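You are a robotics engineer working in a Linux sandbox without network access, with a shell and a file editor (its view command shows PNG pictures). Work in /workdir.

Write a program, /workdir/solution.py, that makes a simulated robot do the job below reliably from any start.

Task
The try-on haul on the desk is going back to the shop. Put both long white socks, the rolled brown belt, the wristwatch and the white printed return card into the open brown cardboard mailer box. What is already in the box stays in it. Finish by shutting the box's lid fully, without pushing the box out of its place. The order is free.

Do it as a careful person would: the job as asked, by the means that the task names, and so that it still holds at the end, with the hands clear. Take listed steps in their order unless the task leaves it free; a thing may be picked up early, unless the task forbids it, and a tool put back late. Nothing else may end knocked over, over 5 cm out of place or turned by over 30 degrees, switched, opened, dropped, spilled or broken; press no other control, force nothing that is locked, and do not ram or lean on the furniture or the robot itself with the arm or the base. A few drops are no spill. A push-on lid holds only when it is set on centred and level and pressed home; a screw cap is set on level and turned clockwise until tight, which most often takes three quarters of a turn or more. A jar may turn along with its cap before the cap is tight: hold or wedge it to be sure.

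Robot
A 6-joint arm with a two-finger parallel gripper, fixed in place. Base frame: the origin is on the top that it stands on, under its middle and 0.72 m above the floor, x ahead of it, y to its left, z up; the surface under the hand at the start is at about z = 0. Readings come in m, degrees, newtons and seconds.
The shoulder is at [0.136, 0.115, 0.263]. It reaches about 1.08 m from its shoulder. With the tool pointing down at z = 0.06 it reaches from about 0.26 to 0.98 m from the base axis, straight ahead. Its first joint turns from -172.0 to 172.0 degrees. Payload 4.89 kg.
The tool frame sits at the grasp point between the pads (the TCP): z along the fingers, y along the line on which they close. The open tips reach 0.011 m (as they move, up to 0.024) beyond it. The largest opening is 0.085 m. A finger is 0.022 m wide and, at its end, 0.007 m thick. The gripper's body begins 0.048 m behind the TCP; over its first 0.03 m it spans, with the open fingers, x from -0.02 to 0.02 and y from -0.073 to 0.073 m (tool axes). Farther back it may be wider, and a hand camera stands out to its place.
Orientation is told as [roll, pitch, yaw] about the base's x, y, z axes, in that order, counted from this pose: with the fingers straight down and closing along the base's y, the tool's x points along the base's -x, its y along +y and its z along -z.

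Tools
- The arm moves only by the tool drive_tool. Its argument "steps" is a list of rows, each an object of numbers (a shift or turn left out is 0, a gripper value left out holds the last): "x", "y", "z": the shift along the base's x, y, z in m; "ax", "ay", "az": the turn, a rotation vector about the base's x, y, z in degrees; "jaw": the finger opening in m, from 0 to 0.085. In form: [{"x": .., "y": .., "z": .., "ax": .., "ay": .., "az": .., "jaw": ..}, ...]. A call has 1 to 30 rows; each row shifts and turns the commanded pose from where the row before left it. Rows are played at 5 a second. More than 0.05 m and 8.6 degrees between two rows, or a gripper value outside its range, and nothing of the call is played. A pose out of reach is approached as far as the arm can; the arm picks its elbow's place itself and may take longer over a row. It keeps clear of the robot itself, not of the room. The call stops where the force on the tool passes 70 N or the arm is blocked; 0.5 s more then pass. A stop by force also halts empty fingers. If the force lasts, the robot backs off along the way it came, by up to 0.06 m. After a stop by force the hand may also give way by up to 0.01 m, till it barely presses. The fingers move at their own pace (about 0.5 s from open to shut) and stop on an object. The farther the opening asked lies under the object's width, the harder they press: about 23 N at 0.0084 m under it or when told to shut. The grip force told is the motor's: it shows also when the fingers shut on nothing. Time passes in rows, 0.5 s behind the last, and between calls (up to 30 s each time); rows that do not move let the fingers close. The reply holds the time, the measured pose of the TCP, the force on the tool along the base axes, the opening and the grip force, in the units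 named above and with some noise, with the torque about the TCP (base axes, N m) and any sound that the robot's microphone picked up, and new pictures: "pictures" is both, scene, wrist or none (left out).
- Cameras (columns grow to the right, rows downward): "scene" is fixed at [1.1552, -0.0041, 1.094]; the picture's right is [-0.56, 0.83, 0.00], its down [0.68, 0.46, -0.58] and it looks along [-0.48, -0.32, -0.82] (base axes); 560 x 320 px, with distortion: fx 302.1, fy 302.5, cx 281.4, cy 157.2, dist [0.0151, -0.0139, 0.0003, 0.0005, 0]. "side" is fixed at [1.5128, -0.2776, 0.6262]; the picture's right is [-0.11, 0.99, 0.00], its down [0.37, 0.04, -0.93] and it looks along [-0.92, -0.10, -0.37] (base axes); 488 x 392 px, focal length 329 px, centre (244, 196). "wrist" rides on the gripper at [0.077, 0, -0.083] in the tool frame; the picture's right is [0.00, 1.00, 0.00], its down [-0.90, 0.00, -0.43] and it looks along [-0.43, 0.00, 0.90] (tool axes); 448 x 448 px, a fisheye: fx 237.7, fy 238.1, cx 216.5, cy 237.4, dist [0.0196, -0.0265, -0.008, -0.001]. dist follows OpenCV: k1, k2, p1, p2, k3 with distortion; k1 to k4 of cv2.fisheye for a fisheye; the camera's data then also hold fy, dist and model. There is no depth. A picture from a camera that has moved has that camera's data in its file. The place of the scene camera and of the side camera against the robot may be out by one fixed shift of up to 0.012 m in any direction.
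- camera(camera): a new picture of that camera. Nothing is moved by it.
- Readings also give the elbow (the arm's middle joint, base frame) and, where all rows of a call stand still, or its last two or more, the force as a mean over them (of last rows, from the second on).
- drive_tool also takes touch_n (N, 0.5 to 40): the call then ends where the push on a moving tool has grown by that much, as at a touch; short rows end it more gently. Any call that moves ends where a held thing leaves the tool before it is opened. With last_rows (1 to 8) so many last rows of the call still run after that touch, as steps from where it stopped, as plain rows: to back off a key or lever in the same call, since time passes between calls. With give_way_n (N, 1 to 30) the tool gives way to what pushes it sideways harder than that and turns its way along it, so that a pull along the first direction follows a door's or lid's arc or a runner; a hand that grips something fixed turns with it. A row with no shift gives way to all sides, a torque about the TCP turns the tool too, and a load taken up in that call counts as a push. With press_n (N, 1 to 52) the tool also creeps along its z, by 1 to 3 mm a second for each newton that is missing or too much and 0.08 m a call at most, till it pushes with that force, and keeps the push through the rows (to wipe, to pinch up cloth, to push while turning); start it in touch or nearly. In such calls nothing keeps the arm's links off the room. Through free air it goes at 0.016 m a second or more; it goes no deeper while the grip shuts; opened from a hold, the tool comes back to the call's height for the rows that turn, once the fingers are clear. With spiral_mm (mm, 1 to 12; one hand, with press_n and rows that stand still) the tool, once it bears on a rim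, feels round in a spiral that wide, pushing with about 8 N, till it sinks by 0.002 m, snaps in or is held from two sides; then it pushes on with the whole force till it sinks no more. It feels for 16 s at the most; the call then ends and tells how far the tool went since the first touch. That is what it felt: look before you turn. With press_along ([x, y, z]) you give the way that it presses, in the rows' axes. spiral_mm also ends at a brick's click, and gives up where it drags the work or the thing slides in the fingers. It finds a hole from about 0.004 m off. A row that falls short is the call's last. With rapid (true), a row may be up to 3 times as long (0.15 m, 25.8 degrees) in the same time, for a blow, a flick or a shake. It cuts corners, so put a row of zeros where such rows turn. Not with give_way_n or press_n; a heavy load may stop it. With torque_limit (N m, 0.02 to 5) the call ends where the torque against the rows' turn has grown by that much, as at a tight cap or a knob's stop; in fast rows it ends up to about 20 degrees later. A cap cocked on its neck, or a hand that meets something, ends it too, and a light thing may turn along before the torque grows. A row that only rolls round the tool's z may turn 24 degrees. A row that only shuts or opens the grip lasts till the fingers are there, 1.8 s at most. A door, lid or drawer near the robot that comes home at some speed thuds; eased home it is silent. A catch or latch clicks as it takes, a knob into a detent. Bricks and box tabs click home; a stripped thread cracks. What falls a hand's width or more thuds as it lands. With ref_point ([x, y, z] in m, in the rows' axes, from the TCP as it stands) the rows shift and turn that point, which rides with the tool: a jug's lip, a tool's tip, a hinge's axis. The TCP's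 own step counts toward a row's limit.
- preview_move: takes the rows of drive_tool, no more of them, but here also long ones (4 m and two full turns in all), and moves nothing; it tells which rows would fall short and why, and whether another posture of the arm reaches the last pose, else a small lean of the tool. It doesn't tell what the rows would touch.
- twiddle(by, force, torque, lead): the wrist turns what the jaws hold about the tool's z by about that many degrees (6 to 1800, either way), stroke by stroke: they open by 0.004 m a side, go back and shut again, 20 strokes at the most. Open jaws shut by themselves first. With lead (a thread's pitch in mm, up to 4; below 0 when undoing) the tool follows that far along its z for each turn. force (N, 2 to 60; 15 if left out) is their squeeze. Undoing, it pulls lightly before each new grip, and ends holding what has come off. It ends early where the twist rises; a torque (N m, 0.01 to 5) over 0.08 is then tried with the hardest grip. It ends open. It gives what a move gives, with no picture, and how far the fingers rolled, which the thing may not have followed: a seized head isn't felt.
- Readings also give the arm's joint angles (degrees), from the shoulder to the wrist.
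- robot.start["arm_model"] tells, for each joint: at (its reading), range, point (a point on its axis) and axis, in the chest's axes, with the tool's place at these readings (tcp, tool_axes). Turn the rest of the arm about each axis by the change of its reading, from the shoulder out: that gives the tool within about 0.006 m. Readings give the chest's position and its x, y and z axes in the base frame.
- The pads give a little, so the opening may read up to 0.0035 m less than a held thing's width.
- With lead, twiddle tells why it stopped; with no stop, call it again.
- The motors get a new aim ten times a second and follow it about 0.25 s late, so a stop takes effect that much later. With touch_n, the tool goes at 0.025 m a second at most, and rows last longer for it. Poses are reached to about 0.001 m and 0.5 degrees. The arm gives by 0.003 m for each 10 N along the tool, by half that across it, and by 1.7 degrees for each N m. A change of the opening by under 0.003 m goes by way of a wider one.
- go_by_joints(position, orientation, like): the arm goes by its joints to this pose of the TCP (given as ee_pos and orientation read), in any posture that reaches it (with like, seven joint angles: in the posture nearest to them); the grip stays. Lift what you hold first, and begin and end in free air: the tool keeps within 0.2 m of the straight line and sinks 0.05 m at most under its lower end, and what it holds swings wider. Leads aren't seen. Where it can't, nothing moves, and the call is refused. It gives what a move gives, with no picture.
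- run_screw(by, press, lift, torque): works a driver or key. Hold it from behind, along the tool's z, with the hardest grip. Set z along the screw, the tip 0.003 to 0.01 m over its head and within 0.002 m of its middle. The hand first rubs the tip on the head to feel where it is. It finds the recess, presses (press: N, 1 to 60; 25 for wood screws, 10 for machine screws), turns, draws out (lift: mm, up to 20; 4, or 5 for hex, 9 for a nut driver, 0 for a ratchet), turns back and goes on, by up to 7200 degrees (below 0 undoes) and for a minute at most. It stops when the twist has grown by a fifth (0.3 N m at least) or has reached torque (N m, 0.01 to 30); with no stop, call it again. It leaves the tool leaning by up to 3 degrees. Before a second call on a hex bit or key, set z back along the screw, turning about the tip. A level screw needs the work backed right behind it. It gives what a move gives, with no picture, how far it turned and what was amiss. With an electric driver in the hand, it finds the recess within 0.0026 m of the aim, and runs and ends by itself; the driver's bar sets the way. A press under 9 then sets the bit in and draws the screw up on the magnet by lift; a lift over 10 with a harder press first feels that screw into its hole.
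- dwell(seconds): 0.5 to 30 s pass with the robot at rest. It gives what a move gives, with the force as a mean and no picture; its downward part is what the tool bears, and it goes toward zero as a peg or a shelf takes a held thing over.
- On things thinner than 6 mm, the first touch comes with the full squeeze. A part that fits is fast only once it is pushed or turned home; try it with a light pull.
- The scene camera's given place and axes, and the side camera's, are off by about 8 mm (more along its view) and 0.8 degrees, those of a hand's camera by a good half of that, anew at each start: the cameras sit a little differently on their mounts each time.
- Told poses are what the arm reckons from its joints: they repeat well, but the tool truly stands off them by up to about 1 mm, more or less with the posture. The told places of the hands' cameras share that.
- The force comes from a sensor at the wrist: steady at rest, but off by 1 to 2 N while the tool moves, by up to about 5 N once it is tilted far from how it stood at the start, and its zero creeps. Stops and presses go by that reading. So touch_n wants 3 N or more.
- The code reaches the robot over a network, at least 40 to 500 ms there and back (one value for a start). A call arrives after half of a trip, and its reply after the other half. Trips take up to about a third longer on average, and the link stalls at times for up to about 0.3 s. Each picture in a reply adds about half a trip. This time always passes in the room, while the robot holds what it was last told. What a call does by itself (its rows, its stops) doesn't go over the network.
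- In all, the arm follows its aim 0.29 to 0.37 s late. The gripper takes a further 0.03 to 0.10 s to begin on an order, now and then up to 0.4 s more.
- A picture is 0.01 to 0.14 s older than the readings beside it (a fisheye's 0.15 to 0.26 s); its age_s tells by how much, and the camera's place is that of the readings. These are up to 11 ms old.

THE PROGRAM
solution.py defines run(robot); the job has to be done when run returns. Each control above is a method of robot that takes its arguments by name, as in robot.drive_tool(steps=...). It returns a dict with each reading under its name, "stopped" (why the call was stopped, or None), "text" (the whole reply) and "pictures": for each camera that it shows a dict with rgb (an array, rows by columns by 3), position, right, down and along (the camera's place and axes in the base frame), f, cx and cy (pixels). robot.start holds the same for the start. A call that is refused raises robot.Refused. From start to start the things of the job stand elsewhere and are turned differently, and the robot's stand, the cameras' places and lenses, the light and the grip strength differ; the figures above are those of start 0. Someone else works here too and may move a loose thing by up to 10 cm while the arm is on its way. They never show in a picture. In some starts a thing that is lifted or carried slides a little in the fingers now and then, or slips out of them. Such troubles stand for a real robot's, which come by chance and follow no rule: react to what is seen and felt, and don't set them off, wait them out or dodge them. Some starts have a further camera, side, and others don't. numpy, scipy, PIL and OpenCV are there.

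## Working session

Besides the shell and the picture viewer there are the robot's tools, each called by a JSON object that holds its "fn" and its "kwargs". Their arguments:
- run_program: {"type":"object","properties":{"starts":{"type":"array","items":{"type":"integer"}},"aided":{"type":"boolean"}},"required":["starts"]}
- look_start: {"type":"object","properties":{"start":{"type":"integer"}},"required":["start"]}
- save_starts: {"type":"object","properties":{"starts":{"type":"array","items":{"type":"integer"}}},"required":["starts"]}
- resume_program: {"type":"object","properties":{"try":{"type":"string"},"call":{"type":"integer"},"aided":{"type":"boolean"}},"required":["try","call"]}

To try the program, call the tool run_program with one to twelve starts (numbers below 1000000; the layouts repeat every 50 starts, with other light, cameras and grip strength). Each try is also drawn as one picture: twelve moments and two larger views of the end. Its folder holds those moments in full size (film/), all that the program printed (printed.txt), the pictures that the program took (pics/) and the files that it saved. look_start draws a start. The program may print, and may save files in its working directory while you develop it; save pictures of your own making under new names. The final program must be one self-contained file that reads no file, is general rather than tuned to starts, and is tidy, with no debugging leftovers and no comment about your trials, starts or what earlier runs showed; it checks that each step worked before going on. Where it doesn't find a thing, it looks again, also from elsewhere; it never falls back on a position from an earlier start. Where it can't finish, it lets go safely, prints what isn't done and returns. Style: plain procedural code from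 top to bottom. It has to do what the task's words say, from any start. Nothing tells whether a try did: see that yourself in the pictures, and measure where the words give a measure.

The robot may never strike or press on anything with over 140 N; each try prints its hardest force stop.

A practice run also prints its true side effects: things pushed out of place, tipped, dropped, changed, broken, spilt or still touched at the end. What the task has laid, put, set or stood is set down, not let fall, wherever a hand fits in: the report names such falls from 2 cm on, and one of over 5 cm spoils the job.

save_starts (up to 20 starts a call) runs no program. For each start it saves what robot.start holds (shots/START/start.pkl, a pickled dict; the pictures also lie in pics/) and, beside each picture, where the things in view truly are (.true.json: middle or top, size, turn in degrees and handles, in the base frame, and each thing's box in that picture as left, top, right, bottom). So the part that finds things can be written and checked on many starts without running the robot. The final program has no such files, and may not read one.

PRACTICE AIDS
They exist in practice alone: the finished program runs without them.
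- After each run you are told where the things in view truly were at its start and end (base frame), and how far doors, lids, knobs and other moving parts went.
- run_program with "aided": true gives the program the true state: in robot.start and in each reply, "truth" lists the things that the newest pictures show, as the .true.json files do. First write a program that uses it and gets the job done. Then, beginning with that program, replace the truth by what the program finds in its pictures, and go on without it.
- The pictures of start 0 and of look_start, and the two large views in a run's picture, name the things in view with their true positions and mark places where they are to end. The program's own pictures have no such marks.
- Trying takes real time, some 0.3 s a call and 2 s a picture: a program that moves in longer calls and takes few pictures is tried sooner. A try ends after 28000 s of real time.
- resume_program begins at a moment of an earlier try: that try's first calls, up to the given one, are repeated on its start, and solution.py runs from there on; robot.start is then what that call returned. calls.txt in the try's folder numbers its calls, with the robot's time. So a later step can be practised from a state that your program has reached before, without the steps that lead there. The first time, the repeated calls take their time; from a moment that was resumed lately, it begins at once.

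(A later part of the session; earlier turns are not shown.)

{"fn": "run_program", "kwargs": {"starts": [20,21,22,23,24,25,26,27,28,29,30,31]}}

```text
start 20: the program ran to its end; ended at 338 s after 137 calls; force stops 0; side effects: none; picture: runs/021_start20/film.png
truly, at the start (base frame, m): white sock middle [0.558, 0.095, 0.008], its own corners (two of the hem, then the upper outer ends) [[0.565, 0.291, 0.01], [0.485, 0.067, 0.009], [0.613, -0.096, 0.01], [0.657, -0.052, 0.011]], the middle of its top edge [0.568, 0.121, 0.006], 100% lying open; mailer box middle [0.87, 0.304, 0.048], turned -135.0 degrees; white sock middle [0.41, 0.0, 0.01], its own corners (two of the hem, then the upper outer ends) [[0.42, 0.188, 0.01], [0.341, -0.036, 0.009], [0.423, -0.09, 0.032], [0.479, -0.086, 0.026]], the middle of its top edge [0.423, 0.019, 0.006], 96% lying open; rolled belt middle [0.615, 0.463, 0.019], turned -43.0 degrees; wristwatch middle [0.221, 0.235, 0.014], turned 179.0 degrees; return card middle [0.718, -0.067, 0.0], its own corners [[0.732, 0.006, 0.0], [0.647, -0.089, 0.0], [0.703, -0.14, 0.0], [0.788, -0.045, 0.0]], 100% lying open; mailer lid middle [1.039, 0.135, 0.276], turned to 112.0 degrees (shut 0.0, open 112.0)
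truly, at the end (base frame, m): white sock middle [0.947, 0.22, 0.037], its own corners (two of the hem, then the upper outer ends) [[1.026, 0.268, 0.046], [0.853, 0.218, 0.035], [1.015, 0.265, 0.007], [1.014, 0.228, 0.007]], the middle of its top edge [0.911, 0.154, 0.04], 49% lying open; mailer box middle [0.87, 0.304, 0.048], turned -135.0 degrees; white sock middle [0.855, 0.314, 0.033], its own corners (two of the hem, then the upper outer ends) [[0.914, 0.367, 0.041], [0.77, 0.315, 0.026], [0.932, 0.346, 0.022], [0.963, 0.32, 0.028]], the middle of its top edge [0.813, 0.238, 0.041], 56% lying open; rolled belt middle [0.733, 0.315, 0.037], turned -124.0 degrees; wristwatch middle [0.838, 0.407, 0.033], turned 80.0 degrees; return card middle [0.954, 0.36, 0.036], its own corners [[0.94, 0.292, 0.062], [1.022, 0.375, 0.01], [0.968, 0.429, 0.011], [0.886, 0.346, 0.062]], 98% lying open; mailer lid middle [0.854, 0.32, 0.092], turned to -0.0 degrees (shut 0.0, open 112.0); navy shorts middle [0.879, 0.31, 0.014], its own corners (two of the hem, then the upper outer ends) [[0.935, 0.512, 0.006], [0.927, 0.506, 0.011], [0.834, 0.431, 0.014], [0.84, 0.418, 0.016]], the middle of its top edge [0.704, 0.292, 0.013], 29% lying open
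truly, parts that move: mailer lid turns from 0 (shut) to 112 (open) degrees: 112 at the start, -0 to 112 on the way, -0 at the end; wide desk drawer slides from 0 (shut) to 328 (open) mm: 0 at the start, 0 to 0 on the way, 0 at the end; parcel scale tare button slides from 0 (shut) to 2 (open) mm: -0 at the start, -0 to -0 on the way, -0 at the end; left top desk drawer slides from 0 (shut) to 367 (open) mm: 0 at the start, 0 to 0 on the way, 0 at the end
the lid is shut

start 21: the program ran to its end; ended at 395 s after 196 calls; force stops 0; side effects: none; picture: runs/021_start21/film.png
truly, at the start (base frame, m): white sock middle [0.327, 0.462, 0.008], its own corners (two of the hem, then the upper outer ends) [[0.194, 0.605, 0.01], [0.296, 0.39, 0.009], [0.502, 0.366, 0.01], [0.502, 0.428, 0.011]], the middle of its top edge [0.316, 0.487, 0.006], 100% lying open; mailer box middle [0.4, 0.83, 0.048], turned -90.0 degrees; white sock middle [0.29, 0.29, 0.01], its own corners (two of the hem, then the upper outer ends) [[0.164, 0.43, 0.01], [0.266, 0.215, 0.009], [0.363, 0.235, 0.032], [0.399, 0.278, 0.026]], the middle of its top edge [0.286, 0.312, 0.006], 96% lying open; rolled belt middle [0.075, 0.859, 0.019], turned -138.0 degrees; wristwatch middle [-0.007, 0.534, 0.014], turned -37.0 degrees; return card middle [0.555, 0.46, 0.0], its own corners [[0.514, 0.521, 0.0], [0.52, 0.394, 0.0], [0.596, 0.398, 0.0], [0.59, 0.525, 0.0]], 100% lying open; mailer lid middle [0.639, 0.83, 0.276], turned to 112.0 degrees (shut 0.0, open 112.0)
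truly, at the end (base frame, m): white sock middle [0.514, 0.818, 0.039], its own corners (two of the hem, then the upper outer ends) [[0.528, 0.909, 0.044], [0.448, 0.756, 0.035], [0.528, 0.898, 0.021], [0.555, 0.875, 0.007]], the middle of its top edge [0.533, 0.749, 0.048], 51% lying open; mailer box middle [0.4, 0.83, 0.048], turned -90.0 degrees; white sock middle [0.384, 0.823, 0.032], its own corners (two of the hem, then the upper outer ends) [[0.388, 0.908, 0.039], [0.323, 0.759, 0.024], [0.418, 0.902, 0.022], [0.458, 0.898, 0.035]], the middle of its top edge [0.407, 0.747, 0.037], 57% lying open; rolled belt middle [0.314, 0.727, 0.043], turned 132.0 degrees; wristwatch middle [0.306, 0.859, 0.035], turned 18.0 degrees; return card middle [0.421, 0.928, 0.037], its own corners [[0.456, 0.869, 0.062], [0.461, 0.984, 0.01], [0.386, 0.988, 0.011], [0.38, 0.872, 0.063]], 99% lying open; mailer lid middle [0.377, 0.83, 0.092], turned to -0.0 degrees (shut 0.0, open 112.0); tape measure middle [0.26, 0.67, 0.037], turned -90.0 degrees; navy shorts middle [0.402, 0.847, 0.014], its own corners (two of the hem, then the upper outer ends) [[0.303, 1.025, 0.006], [0.304, 1.019, 0.01], [0.288, 0.906, 0.017], [0.297, 0.92, 0.017]], the middle of its top edge [0.279, 0.725, 0.017], 29% lying open
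truly, parts that move: mailer lid turns from 0 (shut) to 112 (open) degrees: 112 at the start, -0 to 112 on the way, -0 at the end; wide desk drawer slides from 0 (shut) to 328 (open) mm: 0 at the start, 0 to 0 on the way, 0 at the end; parcel scale tare button slides from 0 (shut) to 2 (open) mm: -0 at the start, -0 to -0 on the way, -0 at the end; left top desk drawer slides from 0 (shut) to 367 (open) mm: 0 at the start, 0 to 0 on the way, 0 at the end
the belt: the place is out of reach
the belt: the place is out of reach
the belt: the place is out of reach
the belt: the place is out of reach
the belt: the place is out of reach
the belt: the place is out of reach
the belt: the place is out of reach
the belt: the place is out of reach
the watch: it is no longer where it was
the belt: the place is out of reach
the belt: the place is out of reach
the lid is shut

start 22: the program ran to its end; ended at 309 s after 138 calls; force stops 0; side effects: none; picture: runs/021_start22/film.png
truly, at the start (base frame, m): white sock middle [0.558, 0.095, 0.008], its own corners (two of the hem, then the upper outer ends) [[0.565, 0.29, 0.01], [0.485, 0.067, 0.009], [0.613, -0.096, 0.01], [0.657, -0.052, 0.011]], the middle of its top edge [0.568, 0.121, 0.006], 100% lying open; mailer box middle [0.87, 0.304, 0.048], turned -135.0 degrees; white sock middle [0.41, 0.0, 0.01], its own corners (two of the hem, then the upper outer ends) [[0.42, 0.188, 0.01], [0.341, -0.036, 0.009], [0.423, -0.09, 0.032], [0.479, -0.086, 0.026]], the middle of its top edge [0.423, 0.019, 0.006], 96% lying open; rolled belt middle [0.379, 0.457, 0.019], turned -39.0 degrees; wristwatch middle [0.509, 0.348, 0.014], turned -169.0 degrees; return card middle [0.718, -0.067, 0.0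], its own corners [[0.732, 0.005, 0.0], [0.647, -0.089, 0.0], [0.703, -0.14, 0.0], [0.788, -0.045, 0.0]], 100% lying open; mailer lid middle [1.039, 0.135, 0.276], turned to 112.0 degrees (shut 0.0, open 112.0)
truly, at the end (base frame, m): white sock middle [0.962, 0.239, 0.038], its own corners (two of the hem, then the upper outer ends) [[1.033, 0.252, 0.006], [0.924, 0.281, 0.041], [0.89, 0.242, 0.027], [0.933, 0.204, 0.03]], the middle of its top edge [0.995, 0.225, 0.025], 58% lying open; mailer box middle [0.871, 0.301, 0.048], turned -135.0 degrees; white sock middle [0.858, 0.319, 0.033], its own corners (two of the hem, then the upper outer ends) [[0.916, 0.368, 0.041], [0.771, 0.318, 0.027], [0.952, 0.362, 0.021], [0.971, 0.33, 0.032]], the middle of its top edge [0.819, 0.239, 0.035], 59% lying open; rolled belt middle [0.742, 0.244, 0.031], turned 79.0 degrees; wristwatch middle [0.853, 0.45, 0.025], turned -8.0 degrees; return card middle [0.97, 0.378, 0.03], its own corners [[0.96, 0.309, 0.054], [1.037, 0.397, 0.005], [0.98, 0.448, 0.007], [0.903, 0.359, 0.054]], 100% lying open; mailer lid middle [0.854, 0.317, 0.092], turned to -0.0 degrees (shut 0.0, open 112.0); navy shorts middle [0.881, 0.31, 0.014], its own corners (two of the hem, then the upper outer ends) [[0.932, 0.513, 0.006], [0.925, 0.507, 0.012], [0.834, 0.43, 0.017], [0.843, 0.431, 0.02]], the middle of its top edge [0.707, 0.288, 0.013], 30% lying open; parcel scale tare button middle [0.929, 0.669, 0.019], slid to -0.0 (shut 0.0, open 0.002)
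truly, parts that move: mailer lid turns from 0 (shut) to 112 (open) degrees: 112 at the start, -0 to 112 on the way, -0 at the end; parcel scale tare button slides from 0 (shut) to 2 (open) mm: -0 at the start, -0 to -0 on the way, -0 at the end; wide desk drawer slides from 0 (shut) to 328 (open) mm: 0 at the start, 0 to 0 on the way, 0 at the end
the lid is shut

start 23: the program ran to its end; ended at 307 s after 137 calls; force stops 0; side effects: none; picture: runs/021_start23/film.png
truly, at the start (base frame, m): white sock middle [0.522, 0.06, 0.008], its own corners (two of the hem, then the upper outer ends) [[0.529, 0.255, 0.01], [0.45, 0.031, 0.009], [0.578, -0.131, 0.01], [0.622, -0.087, 0.011]], the middle of its top edge [0.532, 0.086, 0.006], 100% lying open; mailer box middle [0.834, 0.269, 0.048], turned -135.0 degrees; white sock middle [0.374, -0.035, 0.01], its own corners (two of the hem, then the upper outer ends) [[0.385, 0.153, 0.01], [0.305, -0.071, 0.009], [0.388, -0.125, 0.032], [0.443, -0.121, 0.026]], the middle of its top edge [0.388, -0.017, 0.006], 96% lying open; rolled belt middle [0.598, 0.48, 0.019], turned 21.0 degrees; wristwatch middle [0.351, 0.439, 0.014], turned -2.0 degrees; return card middle [0.682, -0.102, 0.0], its own corners [[0.697, -0.03, 0.0], [0.612, -0.124, 0.0], [0.668, -0.175, 0.0], [0.753, -0.081, 0.0]], 100% lying open; mailer lid middle [1.003, 0.1, 0.276], turned to 112.0 degrees (shut 0.0, open 112.0)
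truly, at the end (base frame, m): white sock middle [0.913, 0.182, 0.036], its own corners (two of the hem, then the upper outer ends) [[0.991, 0.23, 0.046], [0.819, 0.179, 0.04], [0.973, 0.229, 0.007], [0.979, 0.189, 0.007]], the middle of its top edge [0.877, 0.115, 0.034], 48% lying open; mailer box middle [0.834, 0.269, 0.048], turned -135.0 degrees; white sock middle [0.833, 0.261, 0.034], its own corners (two of the hem, then the upper outer ends) [[0.893, 0.315, 0.035], [0.748, 0.266, 0.027], [0.92, 0.283, 0.025], [0.944, 0.262, 0.048]], the middle of its top edge [0.79, 0.19, 0.044], 57% lying open; rolled belt middle [0.724, 0.305, 0.037], turned 30.0 degrees; wristwatch middle [0.805, 0.359, 0.035], turned 163.0 degrees; return card middle [0.928, 0.329, 0.033], its own corners [[0.899, 0.266, 0.059], [1.001, 0.331, 0.02], [0.958, 0.392, 0.008], [0.855, 0.327, 0.044]], 100% lying open; mailer lid middle [0.818, 0.285, 0.092], turned to -0.0 degrees (shut 0.0, open 112.0); navy shorts middle [0.844, 0.275, 0.014], its own corners (two of the hem, then the upper outer ends) [[0.898, 0.476, 0.006], [0.891, 0.47, 0.011], [0.798, 0.395, 0.016], [0.801, 0.389, 0.02]], the middle of its top edge [0.668, 0.258, 0.011], 30% lying open
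truly, parts that move: mailer lid turns from 0 (shut) to 112 (open) degrees: 112 at the start, -0 to 112 on the way, -0 at the end; wide desk drawer slides from 0 (shut) to 328 (open) mm: 0 at the start, 0 to 0 on the way, 0 at the end; parcel scale tare button slides from 0 (shut) to 2 (open) mm: -0 at the start, -0 to -0 on the way, -0 at the end; left top desk drawer slides from 0 (shut) to 367 (open) mm: 0 at the start, 0 to 0 on the way, 0 at the end
the lid is shut

start 24: the program ran to its end; ended at 301 s after 138 calls; force stops 0; side effects: none; picture: runs/021_start24/film.png
truly, at the start (base frame, m): white sock middle [0.327, 0.462, 0.008], its own corners (two of the hem, then the upper outer ends) [[0.194, 0.605, 0.01], [0.296, 0.39, 0.009], [0.502, 0.366, 0.01], [0.502, 0.428, 0.011]], the middle of its top edge [0.316, 0.487, 0.006], 100% lying open; mailer box middle [0.4, 0.83, 0.048], turned -90.0 degrees; white sock middle [0.29, 0.29, 0.01], its own corners (two of the hem, then the upper outer ends) [[0.164, 0.43, 0.01], [0.266, 0.215, 0.009], [0.363, 0.236, 0.032], [0.399, 0.278, 0.026]], the middle of its top edge [0.286, 0.312, 0.006], 96% lying open; rolled belt middle [-0.05, 0.547, 0.019], turned -86.0 degrees; wristwatch middle [0.081, 0.27, 0.014], turned -136.0 degrees; return card middle [0.555, 0.46, 0.0], its own corners [[0.514, 0.521, 0.0], [0.52, 0.395, 0.0], [0.596, 0.399, 0.0], [0.59, 0.525, 0.0]], 100% lying open; mailer lid middle [0.639, 0.83, 0.276], turned to 112.0 degrees (shut 0.0, open 112.0)
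truly, at the end (base frame, m): white sock middle [0.514, 0.83, 0.036], its own corners (two of the hem, then the upper outer ends) [[0.538, 0.918, 0.043], [0.446, 0.764, 0.031], [0.539, 0.926, 0.013], [0.555, 0.892, 0.007]], the middle of its top edge [0.531, 0.756, 0.042], 50% lying open; mailer box middle [0.4, 0.83, 0.048], turned -90.0 degrees; white sock middle [0.384, 0.829, 0.034], its own corners (two of the hem, then the upper outer ends) [[0.39, 0.905, 0.045], [0.321, 0.776, 0.026], [0.411, 0.905, 0.022], [0.452, 0.9, 0.027]], the middle of its top edge [0.404, 0.748, 0.039], 57% lying open; rolled belt middle [0.301, 0.733, 0.038], turned -68.0 degrees; wristwatch middle [0.303, 0.886, 0.034], turned 13.0 degrees; return card middle [0.414, 0.935, 0.037], its own corners [[0.451, 0.877, 0.063], [0.453, 0.992, 0.009], [0.377, 0.993, 0.011], [0.375, 0.878, 0.064]], 94% lying open; mailer lid middle [0.377, 0.83, 0.092], turned to -0.0 degrees (shut 0.0, open 112.0); navy shorts middle [0.402, 0.843, 0.013], its own corners (two of the hem, then the upper outer ends) [[0.296, 1.024, 0.006], [0.296, 1.014, 0.011], [0.284, 0.895, 0.014], [0.288, 0.901, 0.015]], the middle of its top edge [0.293, 0.704, 0.009], 29% lying open
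truly, parts that move: mailer lid turns from 0 (shut) to 112 (open) degrees: 112 at the start, -0 to 112 on the way, -0 at the end; wide desk drawer slides from 0 (shut) to 328 (open) mm: 0 at the start, 0 to 0 on the way, 0 at the end; parcel scale tare button slides from 0 (shut) to 2 (open) mm: -0 at the start, -0 to -0 on the way, -0 at the end
the lid is shut

start 25: the program ran to its end; ended at 356 s after 141 calls; force stops 0; side effects: none; picture: runs/021_start25/film.png
truly, at the start (base frame, m): white sock middle [0.522, 0.06, 0.008], its own corners (two of the hem, then the upper outer ends) [[0.529, 0.255, 0.01], [0.45, 0.031, 0.009], [0.578, -0.131, 0.01], [0.622, -0.087, 0.011]], the middle of its top edge [0.532, 0.086, 0.006], 100% lying open; mailer box middle [0.834, 0.269, 0.048], turned -135.0 degrees; white sock middle [0.374, -0.035, 0.01], its own corners (two of the hem, then the upper outer ends) [[0.385, 0.153, 0.01], [0.305, -0.071, 0.009], [0.388, -0.125, 0.032], [0.443, -0.121, 0.026]], the middle of its top edge [0.388, -0.017, 0.006], 96% lying open; rolled belt middle [0.396, 0.338, 0.019], turned 109.0 degrees; wristwatch middle [0.26, 0.203, 0.014], turned -31.0 degrees; return card middle [0.682, -0.102, 0.0], its own corners [[0.697, -0.03, 0.0], [0.612, -0.124, 0.0], [0.668, -0.175, 0.0], [0.753, -0.081, 0.0]], 100% lying open; mailer lid middle [1.003, 0.1, 0.276], turned to 112.0 degrees (shut 0.0, open 112.0)
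truly, at the end (base frame, m): white sock middle [0.907, 0.183, 0.038], its own corners (two of the hem, then the upper outer ends) [[0.976, 0.242, 0.045], [0.819, 0.179, 0.033], [0.964, 0.218, 0.007], [0.969, 0.181, 0.007]], the middle of its top edge [0.876, 0.117, 0.049], 51% lying open; mailer box middle [0.834, 0.269, 0.048], turned -135.0 degrees; white sock middle [0.826, 0.256, 0.034], its own corners (two of the hem, then the upper outer ends) [[0.883, 0.303, 0.036], [0.744, 0.262, 0.026], [0.933, 0.305, 0.026], [0.939, 0.256, 0.048]], the middle of its top edge [0.784, 0.187, 0.044], 59% lying open; rolled belt middle [0.721, 0.304, 0.035], turned 53.0 degrees; wristwatch middle [0.801, 0.371, 0.031], turned -124.0 degrees; return card middle [0.916, 0.335, 0.031], its own corners [[0.895, 0.268, 0.054], [0.987, 0.347, 0.017], [0.936, 0.403, 0.01], [0.844, 0.323, 0.045]], 100% lying open; mailer lid middle [0.818, 0.285, 0.092], turned to -0.0 degrees (shut 0.0, open 112.0); tape measure middle [0.622, 0.255, 0.037], turned -135.0 degrees; navy shorts middle [0.844, 0.271, 0.013], its own corners (two of the hem, then the upper outer ends) [[0.898, 0.472, 0.006], [0.89, 0.465, 0.011], [0.803, 0.386, 0.013], [0.809, 0.368, 0.017]], the middle of its top edge [0.671, 0.253, 0.01], 29% lying open
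truly, parts that move: mailer lid turns from 0 (shut) to 112 (open) degrees: 112 at the start, -0 to 112 on the way, -0 at the end; wide desk drawer slides from 0 (shut) to 328 (open) mm: 0 at the start, 0 to 0 on the way, 0 at the end; chair-side left top drawer slides from 0 (shut) to 226 (open) mm: 0 at the start, 0 to 0 on the way, 0 at the end
the lid is shut

start 26: the program ran to its end; ended at 465 s after 181 calls; force stops 0; side effects: none; picture: runs/021_start26/film.png
truly, at the start (base frame, m): white sock middle [0.327, 0.462, 0.008], its own corners (two of the hem, then the upper outer ends) [[0.194, 0.605, 0.01], [0.296, 0.39, 0.009], [0.502, 0.366, 0.01], [0.502, 0.428, 0.011]], the middle of its top edge [0.316, 0.487, 0.006], 100% lying open; mailer box middle [0.4, 0.83, 0.048], turned -90.0 degrees; white sock middle [0.29, 0.29, 0.01], its own corners (two of the hem, then the upper outer ends) [[0.164, 0.43, 0.01], [0.266, 0.215, 0.009], [0.363, 0.236, 0.032], [0.399, 0.278, 0.026]], the middle of its top edge [0.286, 0.312, 0.006], 96% lying open; rolled belt middle [0.094, 0.892, 0.019], turned 104.0 degrees; wristwatch middle [0.032, 0.385, 0.014], turned 1.0 degrees; return card middle [0.555, 0.46, 0.0], its own corners [[0.514, 0.521, 0.0], [0.52, 0.395, 0.0], [0.596, 0.399, 0.0], [0.59, 0.525, 0.0]], 100% lying open; mailer lid middle [0.639, 0.83, 0.276], turned to 112.0 degrees (shut 0.0, open 112.0)
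truly, at the end (base frame, m): white sock middle [0.513, 0.821, 0.038], its own corners (two of the hem, then the upper outer ends) [[0.515, 0.917, 0.044], [0.455, 0.75, 0.034], [0.53, 0.898, 0.007], [0.556, 0.865, 0.007]], the middle of its top edge [0.538, 0.759, 0.041], 53% lying open; mailer box middle [0.4, 0.83, 0.048], turned -90.0 degrees; white sock middle [0.403, 0.816, 0.033], its own corners (two of the hem, then the upper outer ends) [[0.393, 0.899, 0.032], [0.346, 0.754, 0.025], [0.434, 0.885, 0.023], [0.475, 0.885, 0.035]], the middle of its top edge [0.429, 0.741, 0.045], 56% lying open; rolled belt middle [0.292, 0.764, 0.035], turned 118.0 degrees; wristwatch middle [0.312, 0.865, 0.035], turned 122.0 degrees; return card middle [0.419, 0.925, 0.034], its own corners [[0.465, 0.873, 0.06], [0.447, 0.989, 0.012], [0.372, 0.977, 0.011], [0.391, 0.86, 0.056]], 100% lying open; mailer lid middle [0.377, 0.83, 0.092], turned to -0.0 degrees (shut 0.0, open 112.0); navy shorts middle [0.404, 0.835, 0.013], its own corners (two of the hem, then the upper outer ends) [[0.303, 1.018, 0.006], [0.302, 1.008, 0.011], [0.286, 0.889, 0.015], [0.29, 0.887, 0.018]], the middle of its top edge [0.289, 0.702, 0.007], 30% lying open; parcel scale tare button middle [0.184, 1.13, 0.019], slid to -0.0 (shut 0.0, open 0.002)
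truly, parts that move: mailer lid turns from 0 (shut) to 112 (open) degrees: 112 at the start, -0 to 112 on the way, -0 at the end; wide desk drawer slides from 0 (shut) to 328 (open) mm: 0 at the start, 0 to 0 on the way, 0 at the end; parcel scale tare button slides from 0 (shut) to 2 (open) mm: -0 at the start, -0 to -0 on the way, -0 at the end
the belt: the place is out of reach
while letting go: the place is out of reach
while looking into the box: the place is out of reach
the belt: the place is out of reach
while letting go: the place is out of reach
while looking into the box: the place is out of reach
the lid is shut

start 27: the program ran to its end; ended at 360 s after 147 calls; force stops 0; side effects: none; picture: runs/021_start27/film.png
truly, at the start (base frame, m): white sock middle [0.462, -0.327, 0.008], its own corners (two of the hem, then the upper outer ends) [[0.605, -0.194, 0.01], [0.39, -0.296, 0.009], [0.366, -0.502, 0.01], [0.428, -0.502, 0.011]], the middle of its top edge [0.487, -0.316, 0.006], 100% lying open; mailer box middle [0.83, -0.4, 0.048], turned 180.0 degrees; white sock middle [0.29, -0.29, 0.01], its own corners (two of the hem, then the upper outer ends) [[0.43, -0.164, 0.01], [0.215, -0.266, 0.009], [0.236, -0.363, 0.032], [0.278, -0.399, 0.026]], the middle of its top edge [0.312, -0.286, 0.006], 96% lying open; rolled belt middle [0.922, -0.039, 0.019], turned -91.0 degrees; wristwatch middle [0.342, 0.019, 0.014], turned 130.0 degrees; return card middle [0.46, -0.555, 0.0], its own corners [[0.521, -0.514, 0.0], [0.395, -0.52, 0.0], [0.399, -0.596, 0.0], [0.525, -0.59, 0.0]], 100% lying open; mailer lid middle [0.83, -0.639, 0.276], turned to 112.0 degrees (shut 0.0, open 112.0)
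truly, at the end (base frame, m): white sock middle [0.829, -0.511, 0.038], its own corners (two of the hem, then the upper outer ends) [[0.919, -0.524, 0.046], [0.762, -0.447, 0.031], [0.917, -0.528, 0.007], [0.888, -0.558, 0.006]], the middle of its top edge [0.757, -0.532, 0.044], 51% lying open; mailer box middle [0.83, -0.4, 0.048], turned -180.0 degrees; white sock middle [0.829, -0.383, 0.033], its own corners (two of the hem, then the upper outer ends) [[0.906, -0.389, 0.042], [0.77, -0.321, 0.025], [0.902, -0.418, 0.022], [0.905, -0.457, 0.031]], the middle of its top edge [0.745, -0.406, 0.04], 56% lying open; rolled belt middle [0.771, -0.283, 0.035], turned 22.0 degrees; wristwatch middle [0.869, -0.285, 0.028], turned 134.0 degrees; return card middle [0.94, -0.426, 0.034], its own corners [[0.884, -0.468, 0.058], [1.001, -0.459, 0.009], [0.995, -0.383, 0.01], [0.878, -0.392, 0.059]], 99% lying open; mailer lid middle [0.83, -0.377, 0.092], turned to -0.0 degrees (shut 0.0, open 112.0); navy shorts middle [0.843, -0.404, 0.014], its own corners (two of the hem, then the upper outer ends) [[1.023, -0.299, 0.006], [1.013, -0.299, 0.011], [0.898, -0.289, 0.014], [0.898, -0.308, 0.018]], the middle of its top edge [0.707, -0.291, 0.014], 29% lying open; parcel scale tare button middle [1.13, -0.184, 0.019], slid to -0.0 (shut 0.0, open 0.002)
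truly, parts that move: mailer lid turns from 0 (shut) to 112 (open) degrees: 112 at the start, -0 to 112 on the way, -0 at the end; wide desk drawer slides from 0 (shut) to 328 (open) mm: 0 at the start, 0 to 0 on the way, 0 at the end; parcel scale tare button slides from 0 (shut) to 2 (open) mm: -0 at the start, -0 to -0 on the way, -0 at the end; left middle desk drawer slides from 0 (shut) to 367 (open) mm: 0 at the start, 0 to 0 on the way, 0 at the end
the belt: it is no longer where it was
the lid is shut

start 28: the program ran to its end; ended at 313 s after 138 calls; force stops 0; side effects: none; picture: runs/021_start28/film.png
truly, at the start (base frame, m): white sock middle [0.558, 0.095, 0.008], its own corners (two of the hem, then the upper outer ends) [[0.565, 0.291, 0.01], [0.485, 0.067, 0.009], [0.613, -0.096, 0.01], [0.657, -0.052, 0.011]], the middle of its top edge [0.568, 0.121, 0.006], 100% lying open; mailer box middle [0.87, 0.304, 0.048], turned -135.0 degrees; white sock middle [0.41, 0.0, 0.01], its own corners (two of the hem, then the upper outer ends) [[0.42, 0.188, 0.01], [0.341, -0.036, 0.009], [0.423, -0.09, 0.032], [0.479, -0.086, 0.026]], the middle of its top edge [0.423, 0.019, 0.006], 96% lying open; rolled belt middle [0.65, 0.459, 0.019], turned -91.0 degrees; wristwatch middle [0.348, 0.449, 0.014], turned -162.0 degrees; return card middle [0.718, -0.067, 0.0], its own corners [[0.732, 0.006, 0.0], [0.647, -0.089, 0.0], [0.703, -0.14, 0.0], [0.788, -0.045, 0.0]], 100% lying open; mailer lid middle [1.039, 0.135, 0.276], turned to 112.0 degrees (shut 0.0, open 112.0)
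truly, at the end (base frame, m): white sock middle [0.951, 0.225, 0.036], its own corners (two of the hem, then the upper outer ends) [[1.037, 0.275, 0.02], [0.852, 0.217, 0.042], [1.015, 0.269, 0.007], [1.009, 0.224, 0.007]], the middle of its top edge [0.924, 0.169, 0.037], 47% lying open; mailer box middle [0.87, 0.304, 0.048], turned -135.0 degrees; white sock middle [0.859, 0.316, 0.033], its own corners (two of the hem, then the upper outer ends) [[0.917, 0.344, 0.042], [0.776, 0.323, 0.026], [0.94, 0.352, 0.022], [0.969, 0.324, 0.03]], the middle of its top edge [0.814, 0.239, 0.036], 58% lying open; rolled belt middle [0.759, 0.353, 0.037], turned 50.0 degrees; wristwatch middle [0.856, 0.423, 0.029], turned -28.0 degrees; return card middle [0.967, 0.371, 0.033], its own corners [[0.954, 0.303, 0.059], [1.035, 0.387, 0.009], [0.981, 0.44, 0.009], [0.899, 0.356, 0.057]], 98% lying open; mailer lid middle [0.854, 0.32, 0.092], turned to -0.0 degrees (shut 0.0, open 112.0); navy shorts middle [0.88, 0.313, 0.014], its own corners (two of the hem, then the upper outer ends) [[0.933, 0.515, 0.006], [0.925, 0.509, 0.011], [0.83, 0.431, 0.015], [0.837, 0.432, 0.015]], the middle of its top edge [0.705, 0.293, 0.017], 30% lying open; parcel scale tare button middle [0.929, 0.669, 0.019], slid to -0.0 (shut 0.0, open 0.002)
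truly, parts that move: mailer lid turns from 0 (shut) to 112 (open) degrees: 112 at the start, -0 to 112 on the way, -0 at the end; wide desk drawer slides from 0 (shut) to 328 (open) mm: 0 at the start, 0 to 0 on the way, 0 at the end; parcel scale tare button slides from 0 (shut) to 2 (open) mm: -0 at the start, -0 to -0 on the way, -0 at the end
the lid is shut

start 29: the program ran to its end; ended at 411 s after 170 calls; force stops 0; side effects: none; picture: runs/021_start29/film.png
truly, at the start (base frame, m): white sock middle [0.327, 0.462, 0.008], its own corners (two of the hem, then the upper outer ends) [[0.194, 0.605, 0.01], [0.296, 0.39, 0.009], [0.502, 0.366, 0.01], [0.502, 0.428, 0.011]], the middle of its top edge [0.316, 0.487, 0.006], 100% lying open; mailer box middle [0.4, 0.83, 0.048], turned -90.0 degrees; white sock middle [0.29, 0.29, 0.01], its own corners (two of the hem, then the upper outer ends) [[0.164, 0.43, 0.01], [0.266, 0.215, 0.009], [0.363, 0.236, 0.032], [0.399, 0.278, 0.026]], the middle of its top edge [0.286, 0.312, 0.006], 96% lying open; rolled belt middle [0.007, 0.6, 0.019], turned 148.0 degrees; wristwatch middle [0.049, 0.441, 0.014], turned -44.0 degrees; return card middle [0.555, 0.46, 0.0], its own corners [[0.514, 0.521, 0.0], [0.52, 0.395, 0.0], [0.596, 0.399, 0.0], [0.59, 0.525, 0.0]], 100% lying open; mailer lid middle [0.639, 0.83, 0.276], turned to 112.0 degrees (shut 0.0, open 112.0)
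truly, at the end (base frame, m): white sock middle [0.517, 0.821, 0.036], its own corners (two of the hem, then the upper outer ends) [[0.548, 0.925, 0.013], [0.452, 0.753, 0.059], [0.513, 0.87, 0.036], [0.524, 0.862, 0.007]], the middle of its top edge [0.543, 0.772, 0.033], 49% lying open; mailer box middle [0.4, 0.83, 0.048], turned -90.0 degrees; white sock middle [0.401, 0.818, 0.034], its own corners (two of the hem, then the upper outer ends) [[0.391, 0.906, 0.033], [0.348, 0.753, 0.024], [0.43, 0.876, 0.023], [0.473, 0.881, 0.038]], the middle of its top edge [0.427, 0.75, 0.049], 56% lying open; rolled belt middle [0.299, 0.77, 0.037], turned 89.0 degrees; wristwatch middle [0.315, 0.891, 0.032], turned -55.0 degrees; return card middle [0.422, 0.935, 0.034], its own corners [[0.458, 0.876, 0.06], [0.461, 0.994, 0.013], [0.385, 0.994, 0.01], [0.383, 0.875, 0.055]], 100% lying open; mailer lid middle [0.377, 0.83, 0.092], turned to -0.0 degrees (shut 0.0, open 112.0); tape measure middle [0.26, 0.67, 0.037], turned -90.0 degrees; navy shorts middle [0.4, 0.841, 0.013], its own corners (two of the hem, then the upper outer ends) [[0.292, 1.019, 0.006], [0.291, 1.01, 0.011], [0.282, 0.889, 0.017], [0.283, 0.886, 0.02]], the middle of its top edge [0.291, 0.704, 0.007], 30% lying open; parcel scale tare button middle [0.184, 1.13, 0.019], slid to -0.0 (shut 0.0, open 0.002)
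truly, parts that move: mailer lid turns from 0 (shut) to 112 (open) degrees: 112 at the start, -0 to 112 on the way, -0 at the end; wide desk drawer slides from 0 (shut) to 328 (open) mm: 0 at the start, 0 to 0 on the way, 0 at the end; parcel scale tare button slides from 0 (shut) to 2 (open) mm: -0 at the start, -0 to -0 on the way, -0 at the end
the belt: stopped in row 7: the held thing left the tool; the commanded pose is now the measured one
the watch: it is no longer where it was
the lid is shut

start 30: the program ran to its end; ended at 695 s after 319 calls; force stops 0; side effects: none; picture: runs/021_start30/film.png
truly, at the start (base frame, m): white sock middle [0.522, 0.06, 0.008], its own corners (two of the hem, then the upper outer ends) [[0.53, 0.255, 0.01], [0.45, 0.031, 0.009], [0.578, -0.131, 0.01], [0.622, -0.087, 0.011]], the middle of its top edge [0.532, 0.086, 0.006], 100% lying open; mailer box middle [0.834, 0.269, 0.048], turned -135.0 degrees; white sock middle [0.374, -0.035, 0.01], its own corners (two of the hem, then the upper outer ends) [[0.385, 0.153, 0.01], [0.305, -0.071, 0.009], [0.388, -0.126, 0.032], [0.443, -0.121, 0.026]], the middle of its top edge [0.388, -0.017, 0.006], 96% lying open; rolled belt middle [0.494, 0.592, 0.019], turned -43.0 degrees; wristwatch middle [0.186, 0.324, 0.014], turned -121.0 degrees; return card middle [0.682, -0.103, 0.0], its own corners [[0.697, -0.03, 0.0], [0.612, -0.124, 0.0], [0.668, -0.175, 0.0], [0.753, -0.081, 0.0]], 100% lying open; mailer lid middle [1.003, 0.1, 0.276], turned to 112.0 degrees (shut 0.0, open 112.0)
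truly, at the end (base frame, m): white sock middle [0.908, 0.191, 0.039], its own corners (two of the hem, then the upper outer ends) [[0.98, 0.246, 0.049], [0.818, 0.19, 0.029], [0.97, 0.226, 0.007], [0.979, 0.188, 0.007]], the middle of its top edge [0.872, 0.125, 0.049], 51% lying open; mailer box middle [0.834, 0.269, 0.048], turned -135.0 degrees; white sock middle [0.822, 0.275, 0.033], its own corners (two of the hem, then the upper outer ends) [[0.883, 0.325, 0.043], [0.739, 0.281, 0.027], [0.891, 0.301, 0.022], [0.919, 0.268, 0.031]], the middle of its top edge [0.777, 0.202, 0.042], 55% lying open; rolled belt middle [0.721, 0.305, 0.039], turned 47.0 degrees; wristwatch middle [0.186, 0.324, 0.014], turned -121.0 degrees; return card middle [0.913, 0.336, 0.036], its own corners [[0.899, 0.268, 0.062], [0.981, 0.351, 0.01], [0.927, 0.404, 0.011], [0.845, 0.321, 0.061]], 98% lying open; mailer lid middle [1.003, 0.1, 0.276], turned to 112.0 degrees (shut 0.0, open 112.0); wide desk drawer middle [0.303, 0.185, -0.106], slid to 0.0 (shut 0.0, open 0.328); door key middle [0.237, -0.011, 0.001], turned -115.0 degrees
truly, parts that move: mailer lid turns from 0 (shut) to 112 (open) degrees: 112 at the start, 112 to 112 on the way, 112 at the end; wide desk drawer slides from 0 (shut) to 328 (open) mm: 0 at the start, 0 to 0 on the way, 0 at the end; left top desk drawer slides from 0 (shut) to 367 (open) mm: 0 at the start, 0 to 0 on the way, 0 at the end; parcel scale tare button slides from 0 (shut) to 2 (open) mm: -0 at the start, -0 to -0 on the way, -0 at the end; left middle desk drawer slides from 0 (shut) to 367 (open) mm: 0 at the start, 0 to 0 on the way, 0 at the end
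the watch: it is no longer where it was
the watch: it is no longer where it was
the watch: it is no longer where it was
the watch: it is no longer where it was
the watch: it is no longer where it was
the watch: it is no longer where it was
the watch: it is no longer where it was
the watch: it is no longer where it was
the watch: it is no longer where it was
the watch: it is no longer where it was
the watch: it is no longer where it was
the watch: it is no longer where it was
the watch: it is no longer where it was
the watch: it is no longer where it was
the watch: it is no longer where it was
the watch: it is no longer where it was
not done: the watch is still outside
not done: the lid is not shut

start 31: the program ran to its end; ended at 316 s after 138 calls; force stops 0; side effects: none; picture: runs/021_start31/film.png
truly, at the start (base frame, m): white sock middle [0.522, 0.06, 0.008], its own corners (two of the hem, then the upper outer ends) [[0.529, 0.255, 0.01], [0.45, 0.031, 0.009], [0.578, -0.131, 0.01], [0.622, -0.087, 0.011]], the middle of its top edge [0.532, 0.086, 0.006], 100% lying open; mailer box middle [0.834, 0.269, 0.048], turned -135.0 degrees; white sock middle [0.374, -0.035, 0.01], its own corners (two of the hem, then the upper outer ends) [[0.385, 0.153, 0.01], [0.305, -0.071, 0.009], [0.388, -0.125, 0.032], [0.443, -0.121, 0.026]], the middle of its top edge [0.388, -0.017, 0.006], 96% lying open; rolled belt middle [0.53, 0.606, 0.019], turned 95.0 degrees; wristwatch middle [0.309, 0.353, 0.014], turned 18.0 degrees; return card middle [0.682, -0.102, 0.0], its own corners [[0.697, -0.03, 0.0], [0.612, -0.124, 0.0], [0.668, -0.175, 0.0], [0.753, -0.081, 0.0]], 100% lying open; mailer lid middle [1.003, 0.1, 0.276], turned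 to 112.0 degrees (shut 0.0, open 112.0)
truly, at the end (base frame, m): white sock middle [0.927, 0.197, 0.036], its own corners (two of the hem, then the upper outer ends) [[1.062, 0.287, 0.022], [0.911, 0.205, 0.056], [0.865, 0.215, 0.032], [0.902, 0.171, 0.024]], the middle of its top edge [0.946, 0.177, 0.049], 59% lying open; mailer box middle [0.834, 0.269, 0.048], turned -135.0 degrees; white sock middle [0.827, 0.264, 0.034], its own corners (two of the hem, then the upper outer ends) [[0.892, 0.322, 0.041], [0.736, 0.256, 0.025], [0.907, 0.294, 0.024], [0.931, 0.272, 0.041]], the middle of its top edge [0.794, 0.194, 0.041], 56% lying open; rolled belt middle [0.696, 0.273, 0.033], turned -117.0 degrees; wristwatch middle [0.792, 0.363, 0.035], turned -167.0 degrees; return card middle [0.914, 0.332, 0.036], its own corners [[0.904, 0.264, 0.062], [0.981, 0.351, 0.01], [0.924, 0.401, 0.011], [0.847, 0.314, 0.062]], 98% lying open; mailer lid middle [0.818, 0.285, 0.092], turned to -0.0 degrees (shut 0.0, open 112.0); tape measure middle [0.622, 0.255, 0.037], turned -135.0 degrees; navy shorts middle [0.844, 0.275, 0.013], its own corners (two of the hem, then the upper outer ends) [[0.899, 0.477, 0.006], [0.892, 0.471, 0.011], [0.799, 0.396, 0.015], [0.806, 0.392, 0.019]], the middle of its top edge [0.669, 0.257, 0.008], 30% lying open
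truly, parts that move: mailer lid turns from 0 (shut) to 112 (open) degrees: 112 at the start, -0 to 112 on the way, -0 at the end; chair-side left top drawer slides from 0 (shut) to 226 (open) mm: 0 at the start, 0 to 0 on the way, 0 at the end; parcel scale tare button slides from 0 (shut) to 2 (open) mm: -0 at the start, -0 to -0 on the way, -0 at the end; left middle desk drawer slides from 0 (shut) to 367 (open) mm: 0 at the start, 0 to 0 on the way, 0 at the end
the lid is shut
```

```bash
cd /workdir && c(){ sed 's/array//g; s/tilt //; s/stopped in//; s/  */ /g' | cut -c1-130; }; grep -m1 -A16 'watch \[' runs/021_start30/log.txt | c; echo ----; grep -m1 -A16 'belt \[' runs/021_start21/log.txt | c; echo ----; grep -m1 -A75 "'take:" runs/021_start26/log.txt | grep -v 'look:\|pic\|box 0' | c | head -40
```

```text
 watch [(([0.362, 0.215]), 0.421, -65)]
 watch [(([-0.418, 0.492]), 0.443, -15)]
#62 135.2 [-0.418 0.492 0.18 ] 0 F [-0.1, -0.6, 0.7] w 0.0852 ['travel:286', 'view_of:804'] 
#63 136.2 [-0.418 0.492 0.18 ] 0 F [0.2, -0.5, 0.6] w 0.0852 ['look:391', 'view_of:805'] 
 pic 15 wrist white 256
 watch [(([-0.424, 0.488]), 0.709, 17)]
#65 140.8 [-0.425 0.488 0.075] 0 F [0.3, -1.2, 0.4] w 0.0852 ['travel:286', 'look_closely:1028'] 
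#66 142.8 [-0.424 0.488 0.05 ] 0 F [0.3, -0.9, 0.1] w 0.0852 ['look_closely:1029', 'locate:1042'] 
#67 143.8 [-0.424 0.488 0.05 ] 0 F [0.3, -0.4, 0.2] w 0.0852 ['look:391', 'look_closely:1031'] 
 pic 16 wrist white 260
 watch [(([-0.422, 0.49 ]), 0.722, -115)]
#69 150.7 [-0.424 0.487 0.075] 0 F [-0.6, -0.2, 1.0] w 0.0852 ['travel:286', 'look_closely:1028'] 
#70 152.4 [-0.424 0.488 0.05 ] 0 F [0.1, -1.0, 0.6] w 0.0852 ['look_closely:1029', 'locate:1042'] 
#71 153.4 [-0.424 0.488 0.05 ] 0 F [0.0, -1.0, 0.8] w 0.0852 ['look:391', 'look_closely:1031'] 
 pic 17 wrist white 260
 watch []
#73 154.9 [-0.424 0.488 0.05 ] 0 F [-0.3, -1.1, 0.9] w 0.0852 ['set_fingers:238', 'let_go:1412'] 
----
 belt [(([0.026, 0.297]), 0.049, 147), (([-0.244, -0.337]), 0.015, -167)]
 belt [(([0.023, 0.324]), 0.062, 147), (([-0.239, -0.306]), 0.034, -37)]
#39 87.3 [0.023 0.323 0.181] 0 F [0.8, -0.4, -0.4] w 0.0851 ['travel:286', 'view_of:804'] 
#40 89.2 [0.023 0.324 0.181] 0 F [0.6, -0.3, -1.1] w 0.0851 ['look:391', 'view_of:805'] 
 pic 11 wrist white 210
 belt [(([0.04 , 0.315]), 0.151, 157)]
#42 92.9 [0.023 0.324 0.181] 0 F [0.8, -0.3, -0.3] w 0.0851 ['set_fingers:238', 'let_go:1412'] 
#43 93.9 [0.023 0.324 0.181] 0 F [0.6, -0.5, -0.4] w 0.0851 ['let_go:1413', 'pack:1444'] 
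#44 94.9 [0.023 0.324 0.18 ] 0 F [0.6, -0.6, 0.0] w 0.0851 ['travel:286', 'view_of:804'] 
#45 95.9 [0.023 0.324 0.18 ] 0 F [0.7, -0.5, -0.2] w 0.0851 ['look:391', 'view_of:805'] 
 pic 12 wrist white 209
 belt [(([0.039, 0.315]), 0.143, 157)]
#47 99.6 [0.023 0.324 0.18 ] 0 F [1.3, -0.5, -0.1] w 0.0851 ['set_fingers:238', 'let_go:1412'] 
#48 100.6 [0.023 0.324 0.18 ] 0 F [1.2, -0.3, 0.3] w 0.0851 ['let_go:1413', 'pack:1444'] 
#49 101.6 [0.023 0.324 0.18 ] 0 F [1.1, -0.8, -0.1] w 0.0851 ['travel:286', 'view_of:804'] 
#50 102.6 [0.023 0.324 0.18 ] 0 F [0.9, -0.6, 0.2] w 0.0851 ['look:391', 'view_of:805'] 
 pic 13 wrist white 213
----
#50 125.7 [0.112 0.311 0.074] 8 F [1.0, -1.0, 1.0] w 0.036 ['take:1051', 'pack_rigid:1080'] 
#51 128.6 [0.117 0.316 0.03 ] 8 F [0.4, 0.1, 1.0] w 0.036 ['take:1052', 'pack_rigid:1080'] 
#52 131.7 [0.117 0.316 0.029] 8 F [-0.2, -0.6, 1.2] w 0.0032 ['close_fingers:928', 'take:1053'] 
#53 133.4 [0.118 0.316 0.08 ] 8 F [0.7, -0.2, -1.4] w 0.0032 ['carry_to_wall:1066', 'pack_rigid:1081'] 
#54 135.2 [0.117 0.316 0.08 ] 8 F [0.3, -0.4, 0.1] w 0.028 ['set_fingers:238', 'let_go:1412'] 
#55 137.1 [0.117 0.316 0.17 ] 8 F [0.7, -0.4, 0.9] w 0.028 ['let_go:1413', 'pack:1453'] 
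#56 140.1 [0.081 0.318 0.176] 12 F [0.3, -0.1, 1.3] w 0.0853 ['travel:286', 'view_of:804'] 
 belt [(([0.047, 0.314]), 0.166, 35)]
#59 148.1 [0.042 0.31 0.088] 8 F [0.5, 0.3, 0.5] w 0.0853 ['travel:286', 'look_closely:1028'] 
#60 150.4 [0.042 0.31 0.062] 8 F [0.3, -0.3, 1.1] w 0.0853 ['look_closely:1029', 'locate:1042'] 
 belt [(([0.06 , 0.312]), 0.157, 35)]
#63 159.3 [0.042 0.31 0.087] 8 F [0.7, 0.0, 0.5] w 0.0853 ['travel:286', 'look_closely:1028'] 
#64 161.4 [0.042 0.311 0.063] 8 F [0.2, -0.5, 1.6] w 0.0853 ['look_closely:1029', 'locate:1042'] 
 belt [(([0.047, 0.311]), 0.153, 35)]
#67 165.4 [0.113 0.318 0.074] 8 F [1.1, -0.4, 0.3] w 0.0364 ['take:1051', 'pack_rigid:1080'] 
#68 168.5 [0.12 0.322 0.029] 8 F [0.7, -0.8, 0.5] w 0.0364 ['take:1052', 'pack_rigid:1080'] 
#69 171.2 [0.12 0.322 0.029] 8 F [0.3, -1.0, 1.0] w 0.0032 ['close_fingers:928', 'take:1053'] 
#70 173.2 [0.12 0.322 0.079] 8 F [0.5, 0.1, -1.1] w 0.0032 ['carry_to_wall:1066', 'pack_rigid:1081'] 
#71 175.0 [0.12 0.322 0.079] 8 F [0.9, -0.4, 0.7] w 0.028 ['set_fingers:238', 'let_go:1412'] 
#72 177.0 [0.12 0.322 0.17 ] 8 F [0.8, 0.1, 0.7] w 0.028 ['let_go:1413', 'pack:1453'] 
#73 180.0 [0.082 0.325 0.176] 12 F [0.4, 0.4, 0.4] w 0.0853 ['travel:286', 'view_of:804'] 
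 belt [(([0.058, 0.322]), 0.162, 27)]
#76 188.3 [0.048 0.317 0.089] 16 F [0.5, -0.2, 0.8] w 0.0853 ['travel:286', 'look_closely:1028'] 
#77 190.6 [0.047 0.315 0.063] 16 F [0.9, 0.0, 0.8] w 0.0853 ['look_closely:1029', 'locate:1042'] 
 belt [(([0.07 , 0.319]), 0.157, 25)]
#80 199.5 [0.047 0.315 0.089] 16 F [0.8, -0.1, 1.8] w 0.0853 ['travel:286', 'look_closely:1028'] 
#81 201.8 [0.047 0.316 0.063] 16 F [1.0, 0.0, 1.2] w 0.0853 ['look_closely:1029', 'locate:1042'] 
 belt [(([0.056, 0.32 ]), 0.149, 25)]
#84 205.7 [0.119 0.313 0.076] 16 F [0.2, -1.0, 1.1] w 0.036 ['take:1051', 'pack_rigid:1080'] 
#85 208.8 [0.13 0.319 0.03 ] 16 F [0.9, -0.2, 1.2] w 0.036 ['take:1052', 'pack_rigid:1080'] 
#86 212.1 [0.13 0.319 0.03 ] 16 F [1.5, -0.6, 1.2] w 0.0041 ['close_fingers:928', 'take:1053'] 
#87 214.2 [0.13 0.278 0.08 ] 16 F [1.1, -0.1, -0.4] w 0.0041 ['carry_to_wall:1066', 'pack_rigid:1081'] 
#88 217.6 [-0.013 0.126 0.17 ] 16 F [1.2, -0.1, -0.8] w 0.0041 ['travel:286', 'pack_rigid:1083'] 
#89 219.5 [-0.012 0.125 0.096] 16 F [1.0, 0.2, 0.0] w 0.0041 ['pack_rigid:1084', 'pack:1438'] 
#90 223.1 [-0.013 0.125 0.047] 16 F [1.6, 0.3, -0.1] w 0.0041 ['lower_until_touch:934', 'pack_rigid:1085'] row 13: the force on th
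#91 224.8 [-0.012 0.125 0.047] 16 F [1.0, -0.3, 1.7] w 0.022 ['set_fingers:238', 'pack_rigid:1088'] 
#92 226.6 [-0.02 0.113 0.094] 16 F [1.4, -0.1, 0.6] w 0.022 ['pack_rigid:1089', 'pack:1438'] 
#93 231.2 [-0.02 -0. 0.261] 0 F [-0.4, 0.7, 0.3] w 0.0853 ['travel:286', 'view_of:804'] 
 watch []
 watch [(([-0.439, 0.377]), 0.44, -89)]
```

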